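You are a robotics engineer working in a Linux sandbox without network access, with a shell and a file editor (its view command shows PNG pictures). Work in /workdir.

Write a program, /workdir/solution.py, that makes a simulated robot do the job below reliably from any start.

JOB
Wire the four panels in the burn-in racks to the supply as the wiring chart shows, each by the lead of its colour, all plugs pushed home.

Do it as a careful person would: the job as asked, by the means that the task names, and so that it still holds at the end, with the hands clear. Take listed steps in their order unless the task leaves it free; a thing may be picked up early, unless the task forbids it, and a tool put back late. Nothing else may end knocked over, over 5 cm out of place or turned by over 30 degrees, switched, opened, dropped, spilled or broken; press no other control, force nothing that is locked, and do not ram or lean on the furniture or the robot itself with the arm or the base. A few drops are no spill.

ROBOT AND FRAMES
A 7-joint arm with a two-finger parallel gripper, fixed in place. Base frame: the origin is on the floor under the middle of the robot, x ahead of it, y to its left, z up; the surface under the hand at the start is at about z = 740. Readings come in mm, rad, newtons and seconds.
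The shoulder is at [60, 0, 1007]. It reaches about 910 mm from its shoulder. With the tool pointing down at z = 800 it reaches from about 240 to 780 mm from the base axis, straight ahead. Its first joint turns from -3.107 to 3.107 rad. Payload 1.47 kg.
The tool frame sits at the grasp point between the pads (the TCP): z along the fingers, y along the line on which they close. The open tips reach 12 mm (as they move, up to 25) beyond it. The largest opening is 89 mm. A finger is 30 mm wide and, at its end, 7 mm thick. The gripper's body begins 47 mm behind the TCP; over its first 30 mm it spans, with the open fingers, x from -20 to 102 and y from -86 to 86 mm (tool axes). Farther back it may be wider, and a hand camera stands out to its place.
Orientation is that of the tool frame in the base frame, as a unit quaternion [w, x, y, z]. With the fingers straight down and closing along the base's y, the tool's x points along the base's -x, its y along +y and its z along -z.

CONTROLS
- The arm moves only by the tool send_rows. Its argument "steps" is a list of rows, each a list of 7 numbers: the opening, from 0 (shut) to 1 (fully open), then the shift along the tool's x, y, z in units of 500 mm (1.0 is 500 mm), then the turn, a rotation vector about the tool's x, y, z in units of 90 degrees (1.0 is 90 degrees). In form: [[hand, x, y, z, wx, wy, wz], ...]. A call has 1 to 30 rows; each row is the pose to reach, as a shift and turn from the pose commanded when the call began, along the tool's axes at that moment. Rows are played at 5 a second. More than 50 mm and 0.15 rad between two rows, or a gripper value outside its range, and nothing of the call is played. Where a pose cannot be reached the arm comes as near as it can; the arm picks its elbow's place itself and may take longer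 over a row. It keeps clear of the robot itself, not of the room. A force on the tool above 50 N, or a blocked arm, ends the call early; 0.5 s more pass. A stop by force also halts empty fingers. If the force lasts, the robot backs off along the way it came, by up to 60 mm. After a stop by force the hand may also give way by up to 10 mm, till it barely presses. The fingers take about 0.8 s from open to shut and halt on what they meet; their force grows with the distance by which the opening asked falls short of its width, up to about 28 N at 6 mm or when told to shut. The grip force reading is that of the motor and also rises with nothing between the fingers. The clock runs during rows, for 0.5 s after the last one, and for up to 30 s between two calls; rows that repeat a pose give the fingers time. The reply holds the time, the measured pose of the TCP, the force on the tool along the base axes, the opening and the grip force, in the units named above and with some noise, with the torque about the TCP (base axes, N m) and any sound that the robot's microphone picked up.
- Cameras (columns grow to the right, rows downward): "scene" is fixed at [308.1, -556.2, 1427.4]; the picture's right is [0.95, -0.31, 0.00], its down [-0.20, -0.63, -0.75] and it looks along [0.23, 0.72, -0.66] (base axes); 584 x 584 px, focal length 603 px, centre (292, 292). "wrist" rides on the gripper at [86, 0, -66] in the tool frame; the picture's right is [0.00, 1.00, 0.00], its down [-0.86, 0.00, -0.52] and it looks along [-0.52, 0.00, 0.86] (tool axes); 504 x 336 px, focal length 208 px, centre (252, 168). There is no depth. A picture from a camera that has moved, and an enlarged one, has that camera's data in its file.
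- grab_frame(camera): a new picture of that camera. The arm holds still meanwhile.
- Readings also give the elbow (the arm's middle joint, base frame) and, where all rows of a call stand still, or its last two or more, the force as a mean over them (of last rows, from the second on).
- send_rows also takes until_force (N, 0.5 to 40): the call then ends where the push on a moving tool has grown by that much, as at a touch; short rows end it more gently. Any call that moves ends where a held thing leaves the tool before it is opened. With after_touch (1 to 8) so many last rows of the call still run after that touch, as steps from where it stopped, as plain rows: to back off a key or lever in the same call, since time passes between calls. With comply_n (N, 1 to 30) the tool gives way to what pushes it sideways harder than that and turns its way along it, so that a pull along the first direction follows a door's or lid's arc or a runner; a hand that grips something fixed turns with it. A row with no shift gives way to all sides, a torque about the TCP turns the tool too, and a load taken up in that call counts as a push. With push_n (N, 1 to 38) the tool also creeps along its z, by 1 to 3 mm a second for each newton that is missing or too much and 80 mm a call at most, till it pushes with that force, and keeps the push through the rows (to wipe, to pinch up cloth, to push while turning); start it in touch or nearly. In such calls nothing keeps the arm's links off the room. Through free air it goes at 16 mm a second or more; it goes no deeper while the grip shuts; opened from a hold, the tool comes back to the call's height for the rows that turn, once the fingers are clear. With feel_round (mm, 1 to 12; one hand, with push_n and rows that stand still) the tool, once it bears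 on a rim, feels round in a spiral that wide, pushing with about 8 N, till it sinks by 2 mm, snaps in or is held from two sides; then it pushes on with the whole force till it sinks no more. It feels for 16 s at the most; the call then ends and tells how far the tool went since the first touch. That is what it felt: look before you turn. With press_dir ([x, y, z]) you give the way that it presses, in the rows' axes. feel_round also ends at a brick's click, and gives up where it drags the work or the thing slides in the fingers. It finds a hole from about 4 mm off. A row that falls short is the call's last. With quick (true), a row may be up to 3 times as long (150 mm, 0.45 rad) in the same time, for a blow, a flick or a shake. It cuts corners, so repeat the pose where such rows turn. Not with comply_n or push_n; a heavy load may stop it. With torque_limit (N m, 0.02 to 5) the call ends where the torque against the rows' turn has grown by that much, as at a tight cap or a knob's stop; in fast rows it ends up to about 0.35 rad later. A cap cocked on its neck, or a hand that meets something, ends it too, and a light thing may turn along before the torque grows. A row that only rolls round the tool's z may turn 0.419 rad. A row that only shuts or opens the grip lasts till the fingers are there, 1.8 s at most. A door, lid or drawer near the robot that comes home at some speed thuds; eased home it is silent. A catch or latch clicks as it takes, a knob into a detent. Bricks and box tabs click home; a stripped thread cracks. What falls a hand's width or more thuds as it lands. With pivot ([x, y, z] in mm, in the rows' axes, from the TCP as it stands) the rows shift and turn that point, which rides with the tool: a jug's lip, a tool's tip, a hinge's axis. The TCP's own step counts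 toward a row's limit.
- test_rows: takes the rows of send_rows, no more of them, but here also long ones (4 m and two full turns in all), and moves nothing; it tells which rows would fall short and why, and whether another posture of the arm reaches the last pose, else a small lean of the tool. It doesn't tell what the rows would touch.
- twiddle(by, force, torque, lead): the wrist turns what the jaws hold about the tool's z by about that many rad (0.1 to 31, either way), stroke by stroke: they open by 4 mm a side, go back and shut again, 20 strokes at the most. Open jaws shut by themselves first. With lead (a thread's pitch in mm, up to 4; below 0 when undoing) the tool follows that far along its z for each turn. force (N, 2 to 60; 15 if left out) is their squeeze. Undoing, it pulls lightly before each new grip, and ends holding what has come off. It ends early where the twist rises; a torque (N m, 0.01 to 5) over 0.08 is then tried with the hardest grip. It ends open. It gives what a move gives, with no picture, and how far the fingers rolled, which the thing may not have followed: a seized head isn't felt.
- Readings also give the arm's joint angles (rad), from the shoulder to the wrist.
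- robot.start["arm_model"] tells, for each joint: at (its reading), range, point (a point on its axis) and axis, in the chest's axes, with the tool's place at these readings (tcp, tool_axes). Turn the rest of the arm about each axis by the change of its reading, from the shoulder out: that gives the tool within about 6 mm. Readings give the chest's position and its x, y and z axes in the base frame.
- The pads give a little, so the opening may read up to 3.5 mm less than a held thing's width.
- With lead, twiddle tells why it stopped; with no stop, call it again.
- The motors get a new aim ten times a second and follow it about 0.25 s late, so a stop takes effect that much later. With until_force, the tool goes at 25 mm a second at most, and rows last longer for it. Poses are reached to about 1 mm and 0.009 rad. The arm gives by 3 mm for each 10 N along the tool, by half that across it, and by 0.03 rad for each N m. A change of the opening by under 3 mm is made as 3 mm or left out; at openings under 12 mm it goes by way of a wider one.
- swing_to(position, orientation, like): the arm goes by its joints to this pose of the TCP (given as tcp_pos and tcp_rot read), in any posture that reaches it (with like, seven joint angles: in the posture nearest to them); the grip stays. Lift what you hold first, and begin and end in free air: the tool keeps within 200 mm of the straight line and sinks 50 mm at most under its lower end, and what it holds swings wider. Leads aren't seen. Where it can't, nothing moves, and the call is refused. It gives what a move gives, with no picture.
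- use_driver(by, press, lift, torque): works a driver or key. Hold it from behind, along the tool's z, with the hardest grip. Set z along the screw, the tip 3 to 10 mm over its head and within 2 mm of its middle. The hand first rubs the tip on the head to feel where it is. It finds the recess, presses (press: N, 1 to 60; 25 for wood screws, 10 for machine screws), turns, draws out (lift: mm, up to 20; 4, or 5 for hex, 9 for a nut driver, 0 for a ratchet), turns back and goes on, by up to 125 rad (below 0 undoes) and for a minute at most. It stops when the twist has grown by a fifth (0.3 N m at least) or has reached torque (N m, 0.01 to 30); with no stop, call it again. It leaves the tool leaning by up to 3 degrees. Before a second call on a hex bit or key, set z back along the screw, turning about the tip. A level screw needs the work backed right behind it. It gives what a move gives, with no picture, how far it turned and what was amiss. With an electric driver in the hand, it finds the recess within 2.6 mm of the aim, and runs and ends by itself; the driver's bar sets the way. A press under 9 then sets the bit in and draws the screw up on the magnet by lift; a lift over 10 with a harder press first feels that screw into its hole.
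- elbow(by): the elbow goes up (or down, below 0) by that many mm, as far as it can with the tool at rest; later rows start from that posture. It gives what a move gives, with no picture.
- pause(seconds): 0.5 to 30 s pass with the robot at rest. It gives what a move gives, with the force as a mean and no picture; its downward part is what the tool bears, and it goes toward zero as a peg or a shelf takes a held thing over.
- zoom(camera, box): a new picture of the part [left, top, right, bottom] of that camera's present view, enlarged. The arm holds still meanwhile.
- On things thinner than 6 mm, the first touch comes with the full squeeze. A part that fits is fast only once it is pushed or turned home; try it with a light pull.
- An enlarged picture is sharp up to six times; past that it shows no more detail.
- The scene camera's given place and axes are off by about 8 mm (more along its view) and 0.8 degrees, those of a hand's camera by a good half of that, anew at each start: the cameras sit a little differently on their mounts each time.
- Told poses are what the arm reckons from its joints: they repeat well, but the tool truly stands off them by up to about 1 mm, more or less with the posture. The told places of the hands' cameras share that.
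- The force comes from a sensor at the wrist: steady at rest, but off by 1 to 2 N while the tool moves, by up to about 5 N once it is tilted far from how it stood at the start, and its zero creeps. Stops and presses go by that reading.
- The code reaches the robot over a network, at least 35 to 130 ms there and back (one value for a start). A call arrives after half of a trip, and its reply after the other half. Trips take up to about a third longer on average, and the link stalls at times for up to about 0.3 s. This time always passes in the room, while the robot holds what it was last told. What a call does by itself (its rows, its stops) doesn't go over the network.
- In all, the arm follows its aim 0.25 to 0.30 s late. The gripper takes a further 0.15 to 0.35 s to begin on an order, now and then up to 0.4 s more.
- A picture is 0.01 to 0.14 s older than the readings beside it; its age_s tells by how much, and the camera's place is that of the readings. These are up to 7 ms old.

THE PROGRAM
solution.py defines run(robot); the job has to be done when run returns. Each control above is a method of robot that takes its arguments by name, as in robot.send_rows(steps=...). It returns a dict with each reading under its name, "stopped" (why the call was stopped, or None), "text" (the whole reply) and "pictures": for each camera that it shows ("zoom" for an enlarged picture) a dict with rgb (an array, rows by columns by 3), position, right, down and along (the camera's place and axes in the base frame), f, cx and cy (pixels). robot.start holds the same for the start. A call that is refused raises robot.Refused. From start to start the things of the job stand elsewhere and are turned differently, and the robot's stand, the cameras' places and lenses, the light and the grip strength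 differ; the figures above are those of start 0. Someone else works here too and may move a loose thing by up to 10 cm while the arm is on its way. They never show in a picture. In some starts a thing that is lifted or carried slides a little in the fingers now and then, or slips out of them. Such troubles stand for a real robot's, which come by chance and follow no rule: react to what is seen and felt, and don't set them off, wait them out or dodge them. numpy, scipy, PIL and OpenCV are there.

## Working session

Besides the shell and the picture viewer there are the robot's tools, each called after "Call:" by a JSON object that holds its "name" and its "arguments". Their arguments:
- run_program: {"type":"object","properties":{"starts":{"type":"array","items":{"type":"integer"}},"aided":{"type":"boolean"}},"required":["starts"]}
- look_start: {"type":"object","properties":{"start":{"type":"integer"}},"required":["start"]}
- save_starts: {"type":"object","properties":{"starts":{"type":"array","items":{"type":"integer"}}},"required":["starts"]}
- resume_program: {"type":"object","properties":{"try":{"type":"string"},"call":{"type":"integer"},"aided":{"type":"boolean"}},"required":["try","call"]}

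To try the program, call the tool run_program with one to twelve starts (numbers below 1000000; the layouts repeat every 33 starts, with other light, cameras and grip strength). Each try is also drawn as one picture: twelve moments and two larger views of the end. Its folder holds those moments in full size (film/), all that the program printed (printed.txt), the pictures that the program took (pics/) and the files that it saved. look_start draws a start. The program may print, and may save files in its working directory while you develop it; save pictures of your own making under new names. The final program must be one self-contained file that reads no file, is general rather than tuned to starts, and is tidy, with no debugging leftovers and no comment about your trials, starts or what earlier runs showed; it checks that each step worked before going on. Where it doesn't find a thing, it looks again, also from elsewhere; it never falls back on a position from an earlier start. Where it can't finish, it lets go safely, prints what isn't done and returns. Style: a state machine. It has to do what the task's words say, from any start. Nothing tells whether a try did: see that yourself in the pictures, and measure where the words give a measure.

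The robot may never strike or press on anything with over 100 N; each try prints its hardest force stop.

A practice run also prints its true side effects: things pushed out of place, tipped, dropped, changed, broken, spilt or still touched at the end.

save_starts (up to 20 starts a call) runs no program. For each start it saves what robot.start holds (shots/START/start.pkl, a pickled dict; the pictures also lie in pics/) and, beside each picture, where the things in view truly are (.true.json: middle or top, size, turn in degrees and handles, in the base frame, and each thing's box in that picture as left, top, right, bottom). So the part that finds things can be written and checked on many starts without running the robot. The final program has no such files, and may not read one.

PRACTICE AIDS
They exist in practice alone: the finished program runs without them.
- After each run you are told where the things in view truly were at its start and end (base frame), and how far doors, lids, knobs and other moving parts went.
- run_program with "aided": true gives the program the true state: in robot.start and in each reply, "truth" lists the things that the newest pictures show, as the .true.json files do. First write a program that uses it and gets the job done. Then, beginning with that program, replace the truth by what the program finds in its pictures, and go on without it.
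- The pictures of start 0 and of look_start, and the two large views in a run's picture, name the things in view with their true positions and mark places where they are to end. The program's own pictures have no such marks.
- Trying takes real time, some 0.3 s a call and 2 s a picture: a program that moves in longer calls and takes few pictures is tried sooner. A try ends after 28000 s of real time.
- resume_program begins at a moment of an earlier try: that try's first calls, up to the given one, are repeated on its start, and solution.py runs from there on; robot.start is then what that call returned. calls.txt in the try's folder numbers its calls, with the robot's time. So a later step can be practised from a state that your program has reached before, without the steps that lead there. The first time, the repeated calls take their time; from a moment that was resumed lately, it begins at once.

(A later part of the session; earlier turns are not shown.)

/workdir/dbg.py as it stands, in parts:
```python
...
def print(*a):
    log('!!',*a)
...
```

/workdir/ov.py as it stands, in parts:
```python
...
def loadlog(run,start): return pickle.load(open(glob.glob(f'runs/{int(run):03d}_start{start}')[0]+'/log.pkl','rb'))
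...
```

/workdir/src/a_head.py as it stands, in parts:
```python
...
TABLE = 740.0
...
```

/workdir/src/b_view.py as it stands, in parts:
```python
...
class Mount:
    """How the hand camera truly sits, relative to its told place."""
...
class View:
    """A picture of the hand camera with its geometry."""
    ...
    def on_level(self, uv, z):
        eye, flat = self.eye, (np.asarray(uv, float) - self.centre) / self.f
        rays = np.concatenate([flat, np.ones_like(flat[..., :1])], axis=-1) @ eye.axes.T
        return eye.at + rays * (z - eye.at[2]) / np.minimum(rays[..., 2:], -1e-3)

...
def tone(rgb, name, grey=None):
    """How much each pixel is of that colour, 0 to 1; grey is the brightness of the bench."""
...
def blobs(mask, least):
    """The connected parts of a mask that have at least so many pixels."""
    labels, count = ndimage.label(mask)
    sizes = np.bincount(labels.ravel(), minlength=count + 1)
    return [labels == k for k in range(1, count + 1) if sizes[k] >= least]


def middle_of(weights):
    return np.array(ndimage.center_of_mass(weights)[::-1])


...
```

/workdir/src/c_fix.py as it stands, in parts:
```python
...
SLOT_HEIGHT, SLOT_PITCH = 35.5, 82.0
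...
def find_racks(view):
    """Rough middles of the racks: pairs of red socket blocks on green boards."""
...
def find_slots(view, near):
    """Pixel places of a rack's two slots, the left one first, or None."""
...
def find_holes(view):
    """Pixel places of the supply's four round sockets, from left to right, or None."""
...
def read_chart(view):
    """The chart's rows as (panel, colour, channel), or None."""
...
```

```bash
cd /workdir; ls runs | tail -12; ls runs/018_start0 | head -20; cat runs/018_start0/log.txt | cut -c1-200 | grep -v probe | head -150
```

```text
011_start0
011_start5
012_start5
013_start5
014_start5
015_start5
016_start5
017_start0
017_start5
018_start0
018_start1
018_start7
calls.txt
film
film.png
log.pkl
log.txt
pics
printed.txt
solution.py
#0 survey 
!! survey: the chart or some sockets could not be made out
#31 recover 
#31 survey 
!! survey: the chart or some sockets could not be made out
#61 recover 
#61 survey 
!! chart: A yellow 3, B white 1, C red 4, D blue 2
   mount [ 0.9  2.8 -7.6] [array([656.9, 106.3, 779.8]), array([686.8, 486.3, 773.5])]
#90 search yellow lead to channel 3
#100 locate yellow lead to channel 3
      fit#105 round 12.0 0.45 1.00 [ 1.   0.  -1.5] [ 5.3 -0.7  0.6]
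      fit#105 flat 15.0 0.25 1.00 [ 0.7 -0.1 -2.6] [-2.3  0.9  0.8]
      fit#105 flat 12.0 0.34 1.00 [ 0.9 -0.2 -1.7] [-2.7 -4.2 -0.2]
   at [443.7  10.6 746. ] yaw -98 ([442.0, 11.0, 746.0], -7.0) tilt 0 crowded True
#105 grasp 
      fit#109 round 12.0 0.45 1.00 [0.  0.1 0. ] [-0.  -0.  -0.1]
      fit#113 round 12.0 0.49 1.00 [-2.7  0.6 -3. ] [ 0.  -4.   0.4]
   width 11.7
#113 carry 
      fit#116 round 12.0 0.45 1.00 [ 0.2  0.1 -0.9] [-0.  -4.4 -0.2]
#116 insert 
      #119 heard snap stopped in row 3: it sank and bears again, or is held from two sides; the commanded pose is now the measured one [-1.2, 0.6, 0.4]
   end [-1.2 -0.5  0.5] [-0.1  1.5  0. ] q [0.2 0.6 0.  1.7 0.  0.9 0.2]
#119 release 
#121 locate white lead to channel 1
      fit#128 round 12.0 0.53 1.00 [-0.5 -0.2 -1.6] [-3.8  0.7 -0. ]
      fit#128 flat 15.0 0.31 0.99 [-0.5  0.2 -0.3] [ 4.1 -2.4  1.1]
      fit#128 flat 12.0 0.43 1.00 [-0.3 -0.1  1.5] [-0.9  0.4  0.4]
   at [678.7 -38.1 746. ] yaw -68 ([677.0, -38.0, 746.0], -160.0) tilt 0 crowded False
#128 grasp 
      fit#132 round 12.0 0.47 0.37 [ 0.6  0.  -0. ] [-0.  -0.   0.1]
      fit#136 round 12.0 0.42 0.11 [0.8 0.4 1. ] [-0.  -8.   0.9]
   width 12.1
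#136 carry 
      fit#141 round 12.0 0.44 0.00 [-1.1  0.2 -2.5] [ 0.  -0.3 -0. ]
#141 insert 
      #144 heard snap stopped in row 3: it sank and bears again, or is held from two sides; the commanded pose is now the measured one [-1.6, 0.2, 0.3]
   end [ 0.5 -0.2  0.6] [-0.2  1.5  0. ] q [ 0.3  0.7  0.   1.6 -0.   0.9  0.3]
#144 release 
#146 locate red lead to channel 4
      fit#152 round 12.0 0.37 1.00 [ 0.8 -0.5 -0.7] [-1.6  2.3 -1. ]
      fit#152 flat 15.0 0.24 1.00 [ 1.  -0.5 -0.3] [-1.4  0.2 -1.5]
      fit#152 flat 12.0 0.28 1.00 [ 0.6  0.  -2.5] [-11.5   2.1   1.2]
   at [610.5 292.4 746. ] yaw 83 ([609.0, 292.0, 746.0], -1.0) tilt 0 crowded True
#152 grasp 
      fit#156 round 12.0 0.40 1.00 [ 0.7 -0.  -0. ] [-0.   0.  -0.3]
      fit#160 round 12.0 0.46 1.00 [-3.4 -1.1 -1.4] [ 0.  -5.1  1.1]
   width 12.1
#160 carry 
      fit#165 round 12.0 0.55 1.00 [-0.4  0.2 -2.7] [0.  1.2 0.7]
      centre [0. 0. 0.] touch [-11.1   0.2  -0. ]
      #196 heard snap stopped in row 3: it sank and bears again, or is held from two sides; the commanded pose is now the measured one [-1.5, 0.0, 0.4]
      felt [-0.9 -0.6  0. ] snap
#196 release 
#198 locate blue lead to channel 2
      fit#204 round 12.0 0.36 1.00 [ 0.7 -0.  -1.5] [-2.3  0.4  0.1]
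      fit#204 flat 15.0 0.23 1.00 [ 0.7  0.  -1.3] [-0.7 -1.1  0.1]
      fit#204 flat 12.0 0.30 1.00 [ 0.7 -0.1 -1.4] [-0.8 -3.3 -0.4]
   at [533.5 356.3 746. ] yaw 80 ([532.0, 356.0, 746.0], -10.0) tilt 0 crowded False
#204 grasp 
      fit#208 round 12.0 0.38 0.99 [0.5 0.4 0. ] [-0. -0. -0.]
      fit#212 round 12.0 0.48 0.86 [-1.8 -0.4 -2.6] [-0.   1.   0.3]
   width 11.7
#212 carry 
      fit#217 round 12.0 0.48 0.73 [-0.9  0.4 -2. ] [ 0.  -0.7  0.7]
#217 insert 
      #220 heard snap stopped in row 3: it sank and bears again, or is held from two sides; the commanded pose is now the measured one [-0.8, 0.1, -0.1]
   end [-0.6 -0.6  0.7] [-0.2  1.2  0.1] q [ 0.3  0.6 -0.   1.7  0.   0.9  0.2]
#220 release 
#222 search yellow lead to panel A
#230 locate yellow lead to panel A
      fit#235 round 12.0 0.26 1.00 [ 0.3 -0.2  1.5] [ 0.2 -1.9 -0.9]
      fit#235 flat 15.0 0.26 1.00 [-0.1 -0.   0.2] [-0.3  0.5  0.2]
      fit#235 flat 12.0 0.32 1.00 [-0.4  0.3 -0.2] [ 5.2  0.5 -0.1]
   at [638.1 105.9 747.5] yaw 1 ([523.0, 524.0, 746.0], -9.0) tilt 0 crowded True
#236 grasp 
      fit#241 flat 12.0 0.17 0.00 [-10.4  -0.2  -0. ] [-0.   0.   0.5]
   width 24.0
!! grasp: the plug has moved
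#241 recover 
#243 locate blue lead to panel D
      fit#250 round 12.0 0.29 1.00 [ 0.6 -0.3 -2.4] [-0.1  9.7 -0.7]
      fit#250 flat 15.0 0.28 1.00 [ 1.  -0.3  1.9] [-6.9 -2.5 -0.2]
      fit#250 flat 12.0 0.38 1.00 [ 1.2 -0.3 -0.6] [-2.9 -1.9  1. ]
   at [ 420.1 -146.   747.5] yaw -102 ([419.0, -144.0, 747.0], 168.0) tilt 55 crowded False
#250 grasp 
      fit#254 flat 12.0 0.45 0.97 [ 0.1 -0.3  0. ] [-0.  -0.   0.3]
      fit#259 flat 12.0 0.46 0.78 [ 0.2  0.1 -1. ] [-0.  -2.9  0.7]
   width 12.1
#259 carry 
      fit#264 flat 12.0 0.44 0.71 [ 1.  -0.6 -2.9] [-0.  -7.9  0.4]
      centre [-6.2 -0.8 -0.1] touch [-6.2 -0.6 -0.1]
      #295 heard snap stopped in row 3: it sank and bears again, or is held from two sides; the commanded pose is now the measured one [2.5, 0.4, -0.5]
      felt [0.4 0.  1.6] snap
#295 release 
#297 locate yellow lead to panel A
      fit#303 round 12.0 0.25 1.00 [ 0.3 -0.1  3. ] [ 1.3  6.2 -0.6]
      fit#303 flat 15.0 0.20 1.00 [ 0.1 -0.5  3. ] [ 5.4  5.  -1.1]
      fit#303 flat 12.0 0.28 1.00 [ 0.8 -0.3  3.9] [-5.4  4.8 -0.5]
   at [642.6 106.3 751.4] yaw 0 ([523.0, 524.0, 746.0], -10.0) tilt 0 crowded True
#304 grasp 
      fit#309 flat 12.0 0.13 0.00 [-2.  -1.6  0. ] [-0.   0.  -0.8]
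   width 24.4
!! grasp: the plug has moved
#309 recover 
#311 search red lead to panel C
#329 locate red lead to panel C
      fit#335 round 12.0 0.29 1.00 [-0.1 -0.  -0.1] [-1.7 -1.5  0.2]
      fit#335 flat 15.0 0.49 1.00 [-0.3  0.  -1.1] [-0.1  0.3  0.2]
      fit#335 flat 12.0 0.41 1.00 [-0.1  0.8 -0.9] [-11.3  -5.3   2.4]
   at [ 507.2 -211.   746. ] yaw -110 ([506.0, -210.0, 746.0], -164.0) tilt 65 crowded False
#335 grasp 
      fit#339 flat 15.0 0.46 1.00 [ 0.8 -0.7 -0. ] [ 0.  -0.  -0.2]
      fit#343 flat 15.0 0.41 1.00 [ 3.5  0.6 -6.9] [ 0.  -4.7  0.6]
   width 15.2
#343 carry 
      fit#349 flat 15.0 0.45 0.83 [ 2.6 -0.8 -3.7] [  0.  -12.5   0.7]
      centre [0. 0. 0.] touch [-7.4 -0.4  0.1]
      #380 heard snap stopped in row 3: it sank and bears again, or is held from two sides; the commanded pose is now the measured one [0.8, 0.4, -0.4]
      felt [-0.6  0.3  0.4] snap
#380 release 
#382 locate yellow lead to panel A
      fit#390 round 12.0 0.25 1.00 [ 0.5 -0.2  2. ] [-2.   0.1 -0.3]
      fit#390 flat 15.0 0.22 1.00 [-0.2 -0.9  2.3] [-7.   1.  -2.1]
      fit#390 flat 12.0 0.28 1.00 [0.3 0.3 2.4] [7.5 0.4 0.7]
   at [640.8 106.8 749.9] yaw 2 ([523.0, 524.0, 746.0], -20.0) tilt 0 crowded True
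#391 grasp 
      fit#395 flat 12.0 0.12 0.00 [4.2 0.7 0. ] [-0.   0.  -1.9]
   width 24.0
!! grasp: the plug has moved
#395 recover 
#397 locate yellow lead to panel A
      fit#403 round 12.0 0.21 1.00 [ 1.1 -0.5  5.5] [-4.1  3.4 -1.5]
      fit#403 flat 15.0 0.22 1.00 [-0.3 -1.1  2.3] [-7.6  4.  -3.2]
      fit#403 flat 12.0 0.26 1.00 [-0.4 -0.   2.5] [ 3.8  2.4 -0.4]
   at [640.8 106.6 750. ] yaw 1 ([523.0, 524.0, 746.0], -20.0) tilt 0 crowded True
!! locate: what lies there is not the plug
#403 recover 
#405 search yellow lead to panel A
#411 locate yellow lead to panel A
      fit#416 round 12.0 0.25 1.00 [0.9 0.1 1.7] [ 1.8 -2.  -0.1]
      fit#416 flat 15.0 0.22 1.00 [-0.8  0.1 -1.8] [ 4.5  3.8 -1.1]
      fit#416 flat 12.0 0.33 1.00 [-0.   0.1 -0.3] [-8.3  1.2 -0.2]
   at [638.1 106.2 747.5] yaw 1 ([523.0, 524.0, 746.0], -20.0) tilt 0 crowded False
#417 grasp 
      fit#422 flat 12.0 0.12 0.00 [ 4.1 -0.4 -0. ] [ 0.   0.  -4.7]
   width 23.5
!! grasp: the plug has moved
#422 recover 
```

View /workdir/start0/pics/000_scene.png

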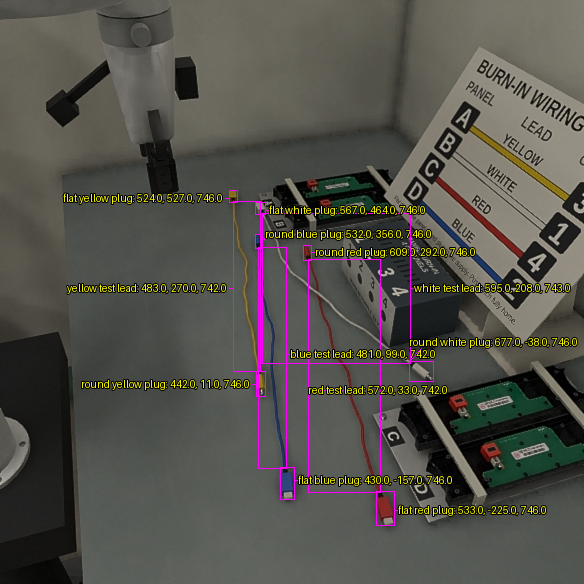

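```bash
cd /workdir; cat ov.py raw.py lib.py; cat exp_probe.py
```

```text
"""ov.py RUN START n1 n2 ... : crops of the pictures of these calls with the best fit"""
import sys
from lib import *
from tools import mont
def loadlog(run,start): return pickle.load(open(glob.glob(f'runs/{int(run):03d}_start{start}')[0]+'/log.pkl','rb'))
def viewof(p):
    m=Mount(); m.error=Pose(*p['mount']); return View(p,m)
def shape_of(kind,w): return ROUND if kind=='round' else FLAT if w==15 else FLAT_ON_EDGE
def crop(p,fits,size=372,mm=34,raw=False):
    v=viewof(p); im=np.clip(v.rgb*min(2.5,225/np.percentile(v.rgb,99.5)),0,255).astype(np.uint8)
    if not fits or raw:
        im=cv2.resize(im,(size,size*2//3),interpolation=cv2.INTER_AREA); cv2.putText(im,str(p['n']),(4,16),0,0.5,(0,255,255)); return im
    f=max(fits,key=lambda f:f[6]); sh=shape_of(f[0],f[1]); P=Pose(f[4],f[5]); P0=Pose(f[2],f[3])
    c=v.project(P.at); k=size/(2*mm*v.pixels_per_mm(P.at))
    im=cv2.warpAffine(im,np.array([[k,0,size/2-k*c[0]],[0,k,size/2-k*c[1]]]),(size,size),flags=cv2.INTER_CUBIC)
    for Q,col in ((P0,(0,255,255)),(P,(255,0,255))):
        for q in v.project(Q.point(sh.outline(v,Q)[0])): cv2.circle(im,tuple(int(round(a)) for a in (q-c)*k+size/2),1,col,-1)
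    cv2.putText(im,'%d %s%d %.2f %.2f'%(p['n'],f[0],f[1],f[6],f[7]),(4,16),0,0.5,(0,255,255)); return im
if __name__=='__main__':
    L=loadlog(sys.argv[1],sys.argv[2]); ims=[]
    for a in sys.argv[3:]:
        n=int(a.rstrip('r')); i=max(k for k,p in enumerate(L) if p['n']<=n); p=L[i]
        fits=p.get('fits') or (L[i+1].get('fits') if p['tag']=='locate' and i+1<len(L) and L[i+1]['tag']=='locate' else None)
        ims.append(crop(p,fits,raw=a.endswith('r')))
    mont(ims,'v/a.png',min(4,len(ims)))
"""raw.py RUN START n1 n2 ...: whole pictures"""
import sys
from ov import *
L=loadlog(sys.argv[1],sys.argv[2]); ims=[]
for a in sys.argv[3:]:
    p=[p for p in L if p['n']<=int(a)][-1]; im=np.asarray(p['rgb'],float); im=np.clip(im*min(2.5,230/np.percentile(im,99)),0,255).astype(np.uint8)
    if im.shape[0]>400: im=cv2.resize(im,(336,336),interpolation=cv2.INTER_AREA)
    im=np.ascontiguousarray(im); cv2.putText(im,'%d %s'%(p['n'],p['tag']),(4,16),0,0.5,(0,255,255)); ims.append(im)
mont(ims,'v/a.png',min(3,len(ims)))
import glob,pickle
import os
_here=os.path.dirname(os.path.abspath(__file__))
exec(compile(''.join(open(f).read() for f in sorted(glob.glob(_here+'/src/*.py'))),'all.py','exec'))
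np.set_printoptions(precision=2,suppress=True,linewidth=190)
STARTS=[1,2,4,5,7,8,9,11,13,15]
def calib(S):
    m=Mount(); V=lambda t:[View(x,m) for x in S[:-1] if x['tag']==t]
    racks=sorted(find_racks(V('over')[0]),key=lambda r:-r[1]); si=[]
    for k,t in enumerate(('AB','CD')):
        for v in V(t):
            uv=find_slots(v,racks[k])
            if uv is None: print('  no slots',t)
            else: si.append((v,[2*k,2*k+1],uv))
    for v in V('supply'):
        uv=find_holes(v)
        if uv is None: print('  no holes')
        else: si.append((v,[4,5,6,7],uv))
    X,rms=triangulate(m,si,np.array([SLOT_HEIGHT]*4+[HOLE_HEIGHT]*4))
    return m,V,X,rms,racks

def probe_insert(s):
    arm, seat, shape = s.arm, s.plan.goal, s.plug.shape
    home, way = s.tool_for(seat), seat.axes[:, 0]
    tip=np.array([HALF_LENGTH+shape.tip_length,0,0]); T=shape.tip_length
    err=lambda: seat.local((arm.pose@s.held).point(tip))-tip
    arm.move(home.shifted(-(T + 6) * way), 10); res=[]
    def probe(y,z):
        h=home.shifted(seat.axes@[0,y,z])
        arm.move(h.shifted(-(T+3)*way),5); e0=err()
        met=arm.touch(h.shifted(-(T-3)*way),3); e=err(); res.append((e,met))
        log('      probe',y,z,'before',e0,'after',e,'RIM' if met else 'in',np.array(s.robot.last['wrist_force'])@seat.axes)
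        arm.move(arm.aim.shifted(-(e[0]+T+3)*way),5)
    for y,z in ((0,0),(0,.8),(0,-.8),(0,1.6),(0,-1.6),(.8,0),(-.8,0),(1.6,0),(-1.6,0)): probe(y,z)
    good=[e for e,m in res if not m]; c=np.mean(good,0) if good else np.zeros(3)
    h=home.shifted(seat.axes@[0,c[1],c[2]]); arm.move(h.shifted(-(T+3)*way),5)
    met=arm.touch(h.shifted(3*way),3); log('      centre',c,'touch',err())
    if err()[0]>-T+1.8:
        r=arm.play(line(arm.aim,arm.aim.shifted(10*way),2),until_force=22); log('      push',err(),r.get('heard'),r['stopped'] and r['stopped'][:60])
        if r.get('heard')=='snap': return s.release
    s.robot.n+=0
    r=arm.play([arm.aim] * 3, push_n=20, feel_round=4, press_dir=(arm.aim.axes.T @ way).tolist(), pivot=s.held.point(tip).tolist()); log('      felt',err(),r.get('heard'))
    return s.release
probe_insert.__name__='insert'
_ins=Wiring.insert
Wiring.insert=lambda s: probe_insert(s) if s.task.kind=='flat' or s.task.colour=='red' else _ins(s)
SHOTS=0
```

```bash
cd /workdir; for s in 0 1 7; do echo == $s; grep -E '^!!|   at |locate|felt|heard None|left' runs/018_start$s/log.txt | grep -v 'fit#' | cut -c1-130 | awk '!seen[$0]++' | head -70 | paste -sd' ' | sed 's/ #/\n#/g' | tail -n +5 | cut -c1-230 ; done
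```

```text
== 0
#198 locate blue lead to channel 2    at [533.5 356.3 746. ] yaw 80 ([532.0, 356.0, 746.0], -10.0) tilt 0 crowded False
#230 locate yellow lead to panel A    at [638.1 105.9 747.5] yaw 1 ([523.0, 524.0, 746.0], -9.0) tilt 0 crowded True !! grasp: the plug has moved
#243 locate blue lead to panel D    at [ 420.1 -146.   747.5] yaw -102 ([419.0, -144.0, 747.0], 168.0) tilt 55 crowded False       felt [0.4 0.  1.6] snap
#297 locate yellow lead to panel A    at [642.6 106.3 751.4] yaw 0 ([523.0, 524.0, 746.0], -10.0) tilt 0 crowded True
#329 locate red lead to panel C    at [ 507.2 -211.   746. ] yaw -110 ([506.0, -210.0, 746.0], -164.0) tilt 65 crowded False       felt [-0.6  0.3  0.4] snap
#382 locate yellow lead to panel A    at [640.8 106.8 749.9] yaw 2 ([523.0, 524.0, 746.0], -20.0) tilt 0 crowded True
#397 locate yellow lead to panel A    at [640.8 106.6 750. ] yaw 1 ([523.0, 524.0, 746.0], -20.0) tilt 0 crowded True !! locate: what lies there is not the plug
#411 locate yellow lead to panel A    at [638.1 106.2 747.5] yaw 1 ([523.0, 524.0, 746.0], -20.0) tilt 0 crowded False
#424 locate yellow lead to panel A    at [642.1 106.2 749.5] yaw -0 ([523.0, 524.0, 746.0], -20.0) tilt 0 crowded False
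#438 locate yellow lead to panel A    at [638.4 106.2 747.5] yaw 1 ([523.0, 524.0, 746.0], -20.0) tilt 0 crowded True
#451 locate yellow lead to panel A    at [642.4 106.2 751.2] yaw -0 ([523.0, 524.0, 746.0], -20.0) tilt 0 crowded True
#459 locate white lead to panel B    at [538.5 437.7 746. ] yaw 110 ([538.0, 436.0, 746.0], -41.0) tilt 35 crowded False       felt [-1.8 -1.5  0.1] snap !! not done: yellow lead to panel A
== 1
#148 locate white lead to channel 1    at [ 550.3 -168.7  746. ] yaw -79 ([550.0, -169.0, 747.0], -167.0) tilt 0 crowded True      
#165 heard None the held thing left the tool; the commanded pose is now the measured one [-2.1, 6.9, 0.3] !! carry: a move ended early: the held thing left the tool; the commanded pose is now the measured one
#168 locate blue lead to channel 2    at [623.1 194.3 746. ] yaw 77 ([623.0, 195.0, 746.0], -12.0) tilt None crowded False !! locate: the hand cannot get at the plug
#177 locate white lead to channel 1    at [623.1 194.3 746. ] yaw 77 ([588.0, 48.0, 753.0], -10.0) tilt None crowded False !! locate: the plug is no longer where it was seen
#198 locate white lead to channel 1
#215 locate white lead to channel 1
#232 locate white lead to channel 1
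#249 locate white lead to channel 1
#266 locate white lead to channel 1
#272 locate blue lead to channel 2    at [623.  194.5 746. ] yaw 77 ([623.0, 195.0, 746.0], -12.0) tilt None crowded False
#281 locate blue lead to channel 2    at [623.1 194.5 746. ] yaw 77 ([623.0, 195.0, 746.0], -12.0) tilt None crowded False
#289 locate blue lead to channel 2    at [623.1 194.6 746. ] yaw 77 ([623.0, 195.0, 746.0], -12.0) tilt None crowded False
#297 locate blue lead to channel 2    at [623.2 194.6 746. ] yaw 77 ([623.0, 195.0, 746.0], -12.0) tilt None crowded False
#305 locate blue lead to channel 2
#313 locate blue lead to channel 2
#321 locate blue lead to channel 2
#329 locate yellow lead to panel A    at [636.6  55.3 747.5] yaw -0 ([496.0, 376.0, 746.0], -124.0) tilt None crowded False !! locate: what lies there is not the plug
#355 locate blue lead to panel D    at [ 497.9 -312.8  746. ] yaw -103 ([498.0, -312.0, 746.0], -124.0) tilt 55 crowded False       felt [ 0.3  0.5 -0. ] snap
#407 locate yellow lead to panel A    at [638.3  55.7 747.8] yaw 0 ([496.0, 376.0, 746.0], -119.0) tilt 0 crowded False !! grasp: the plug has moved
#423 locate red lead to panel C    at [ 463.7 -153.9  746. ] yaw -90 ([463.0, -153.0, 746.0], -87.0) tilt 65 crowded False       felt [ 1.2 -0.4 -0.3] snap
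#477 locate yellow lead to panel A    at [640.4  54.2 748.8] yaw -1 ([496.0, 376.0, 746.0], -89.0) tilt 65 crowded False
#494 locate yellow lead to panel A    at [636.7  55.9 750.1] yaw 0 ([496.0, 376.0, 746.0], -89.0) tilt 0 crowded False
#507 locate yellow lead to panel A    at [640.6  54.3 750.3] yaw -1 ([496.0, 376.0, 746.0], -89.0) tilt 0 crowded False
#522 locate yellow lead to panel A    at [496.6 376.9 746. ] yaw 99 ([496.0, 376.0, 746.0], -89.0) tilt 55 crowded False       felt [ 0.9 -0.3 -0.9] snap
#573 locate white lead to panel B    at [548.7 338.2 747.5] yaw 98 ([549.0, 337.0, 747.0], 8.0) tilt 55 crowded False       felt [ 0.8 -0.5  0.8] snap !! not done: white lead to channel 1 !! not done: blue lead to channel 2
== 7
#94 locate red lead to channel 4    at [461. 306. 746.] yaw 96 ([460.0, 307.0, 746.0], -6.0) tilt 0 crowded False       felt [ 0.8  0.1 -0.2] snap
#147 locate white lead to channel 1    at [ 552.4 -109.4  746. ] yaw -81 ([553.0, -108.0, 746.0], -162.0) tilt 0 crowded True
#171 locate blue lead to channel 2    at [587.7 296.  746. ] yaw 84 ([587.0, 297.0, 746.0], -4.0) tilt 0 crowded False
#203 locate yellow lead to panel A    at [637.2 104.1 747.5] yaw -1 ([525.0, 487.0, 746.0], 110.0) tilt 0 crowded False !! locate: what lies there is not the plug
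#210 locate blue lead to panel D    at [637.2 152.1 746.5] yaw 1 ([535.0, -214.0, 746.0], -164.0) tilt 0 crowded False
#225 locate yellow lead to panel A    at [637.1 104.4 747.5] yaw -0 ([525.0, 487.0, 746.0], 110.0) tilt 0 crowded False !! grasp: the plug has moved
#238 locate yellow lead to panel A    at [641.1 103.9 751.4] yaw -0 ([525.0, 487.0, 746.0], 110.0) tilt None crowded True !! locate: the hand cannot get at the plug
#247 locate yellow lead to panel A    at [640.1 104.2 751.9] yaw 1 ([525.0, 487.0, 746.0], 110.0) tilt 0 crowded True
#259 locate yellow lead to panel A    at [640.  103.7 750.5] yaw -0 ([525.0, 487.0, 746.0], 110.0) tilt 0 crowded True
#275 locate yellow lead to panel A    at [640.1 103.7 750.2] yaw 0 ([525.0, 487.0, 746.0], 110.0) tilt 0 crowded True
#291 locate yellow lead to panel A    at [640.4 103.8 751.4] yaw 0 ([525.0, 487.0, 746.0], 110.0) tilt None crowded True
#301 locate yellow lead to panel A    at [639.9 103.8 751.4] yaw 0 ([525.0, 487.0, 746.0], 110.0) tilt 0 crowded True
#313 locate white lead to panel B    at [517.9 401.2 747.5] yaw 99 ([518.0, 401.0, 747.0], 9.0) tilt 55 crowded True       felt [-3.  -0.4 -2. ] None
#367 locate blue lead to panel D    at [637.  152.2 747.5] yaw -0 ([535.0, -213.0, 746.0], -165.0) tilt 0 crowded False
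#382 locate blue lead to panel D    at [641.  151.8 747.5] yaw -2 ([535.0, -213.0, 746.0], -165.0) tilt 0 crowded False
#396 locate blue lead to panel D    at [637.  152.3 747.5] yaw -0 ([535.0, -213.0, 746.0], -165.0) tilt 0 crowded False
#409 locate blue lead to panel D    at [637.8 152.4 747.5] yaw 0 ([535.0, -213.0, 746.0], -165.0) tilt 0 crowded False
#422 locate blue lead to panel D    at [641.1 152.1 747.5] yaw -1 ([535.0, -213.0, 746.0], -165.0) tilt 0 crowded False
#436 locate blue lead to panel D    at [636.9 152.3 747.5] yaw -0 ([535.0, -213.0, 746.0], -165.0) tilt 0 crowded False
#449 locate blue lead to panel D    at [636.5 151.4 747.5] yaw -0 ([535.0, -213.0, 746.0], -165.0) tilt 0 crowded False
#470 locate red lead to panel C    at [ 465.2 -214.2  746. ] yaw -90 ([465.0, -211.0, 746.0], 4.0) tilt 65 crowded False       felt [ 0.6 -0.1  0.7] snap !! not done: yellow lead to panel A !! not done: blue lead to panel D
```

```bash
cd /workdir; cat > t11.py <<'E'
import sys
from ov import *
L=loadlog(sys.argv[1],sys.argv[2])
S=[p for p in L if p['tag']=='survey']
for k,p in enumerate(S):
    v=View(p,Mount()); j=k%9
    if j==0: racks=sorted(find_racks(v),key=lambda r:-r[1]); print(p['n'],'racks',racks)
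    elif j==1: print(p['n'],read_chart(v))
    elif j in(2,5,8): print(p['n'],'holes',find_holes(v) is not None)
    else: print(p['n'],'slots',find_slots(v,racks[0 if j<5 else 1]) is not None)
E
python t11.py 18 0
```

```text
4 racks [array([688.1 , 449.71, 770.5 ]), array([ 689.68, -153.17,  770.5 ])]
7 [('A', 'yellow', '3'), ('B', 'white', '1'), ('C', 'red', '4'), ('D', 'blue', '2')]
10 holes True
13 slots True
18 slots False
21 holes True
23 slots True
28 slots True
31 holes True
35 racks [array([687.3 , 450.18, 770.5 ]), array([ 689.51, -151.44,  770.5 ])]
38 [('A', 'yellow', '3'), ('B', 'white', '1'), ('C', 'red', '4'), ('D', 'blue', '2')]
40 holes True
43 slots True
48 slots False
51 holes True
53 slots True
58 slots True
61 holes True
64 racks [array([688.45, 449.95, 770.5 ]), array([ 689.99, -154.9 ,  770.5 ])]
67 [('A', 'yellow', '3'), ('B', 'white', '1'), ('C', 'red', '4'), ('D', 'blue', '2')]
69 holes True
72 slots True
77 slots True
80 holes True
82 slots True
87 slots True
90 holes True
```

```bash
cd /workdir; python raw.py 18 0 13 18 48 77
```

```text
(no output)
```

View /workdir/v/a.png

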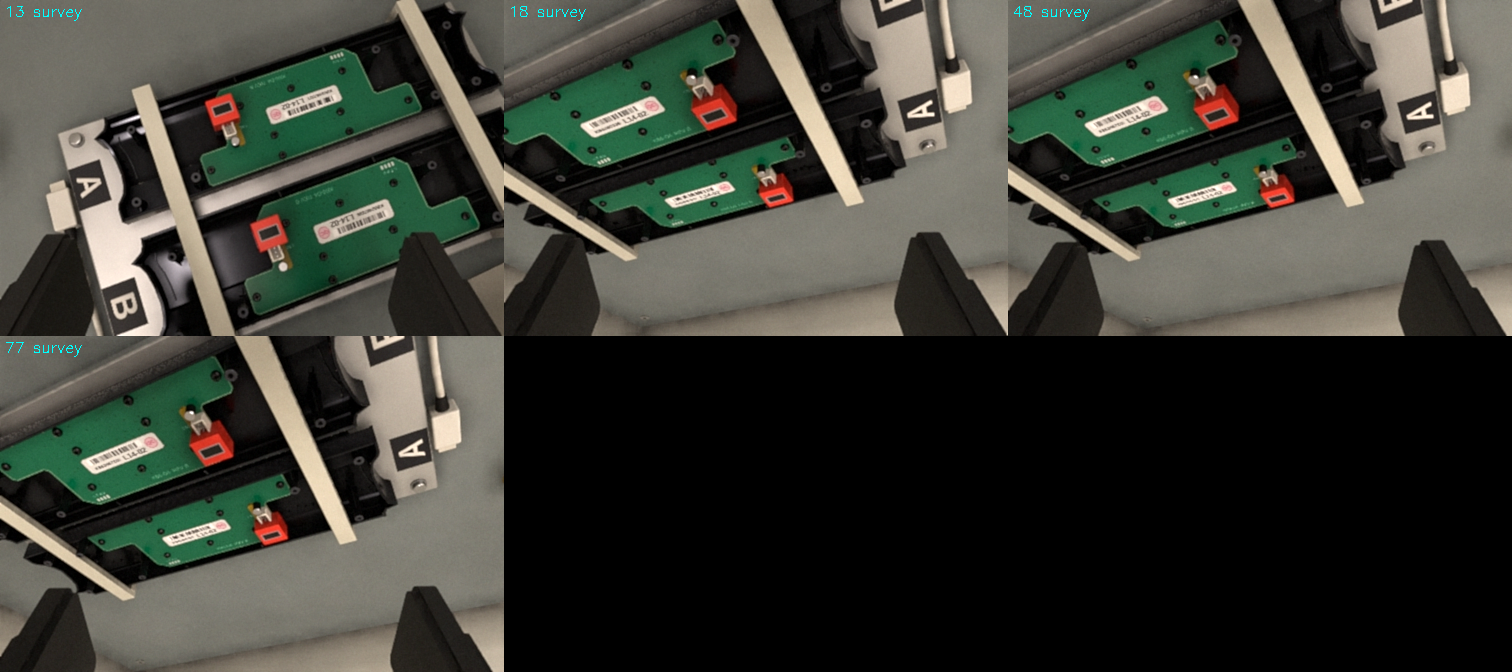

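```bash
cd /workdir; cat > t12.py <<'E'
import sys
from ov import *
L=loadlog(18,0)
for n in (18,48,77):
    p=[p for p in L if p['n']==n][0]; view=View(p,Mount())
    red = tone(view.rgb, "red") > 0.5
    for blob in blobs(ndimage.binary_fill_holes(red) & ~red, 5):
        outline = view.on_level(np.argwhere(blob)[:, ::-1], TABLE + SLOT_HEIGHT)[:, :2]
        print(n,blob.sum(),sorted(cv2.minAreaRect(outline.astype(np.float32))[1]),view.on_level(middle_of(blob),775.5))
E
python t12.py
```

```text
18 215 [5.94479513168335, 11.608123779296875] [687.64 398.95 775.5 ]
18 48 [3.431288242340088, 10.983677864074707] [687.72 475.78 775.5 ]
48 210 [5.949215412139893, 11.567399978637695] [687.62 399.   775.5 ]
48 48 [3.464587688446045, 10.716065406799316] [687.74 475.86 775.5 ]
77 212 [6.0390825271606445, 11.499990463256836] [686.95 398.18 775.5 ]
77 49 [3.654615879058838, 11.113563537597656] [687.02 474.82 775.5 ]
```

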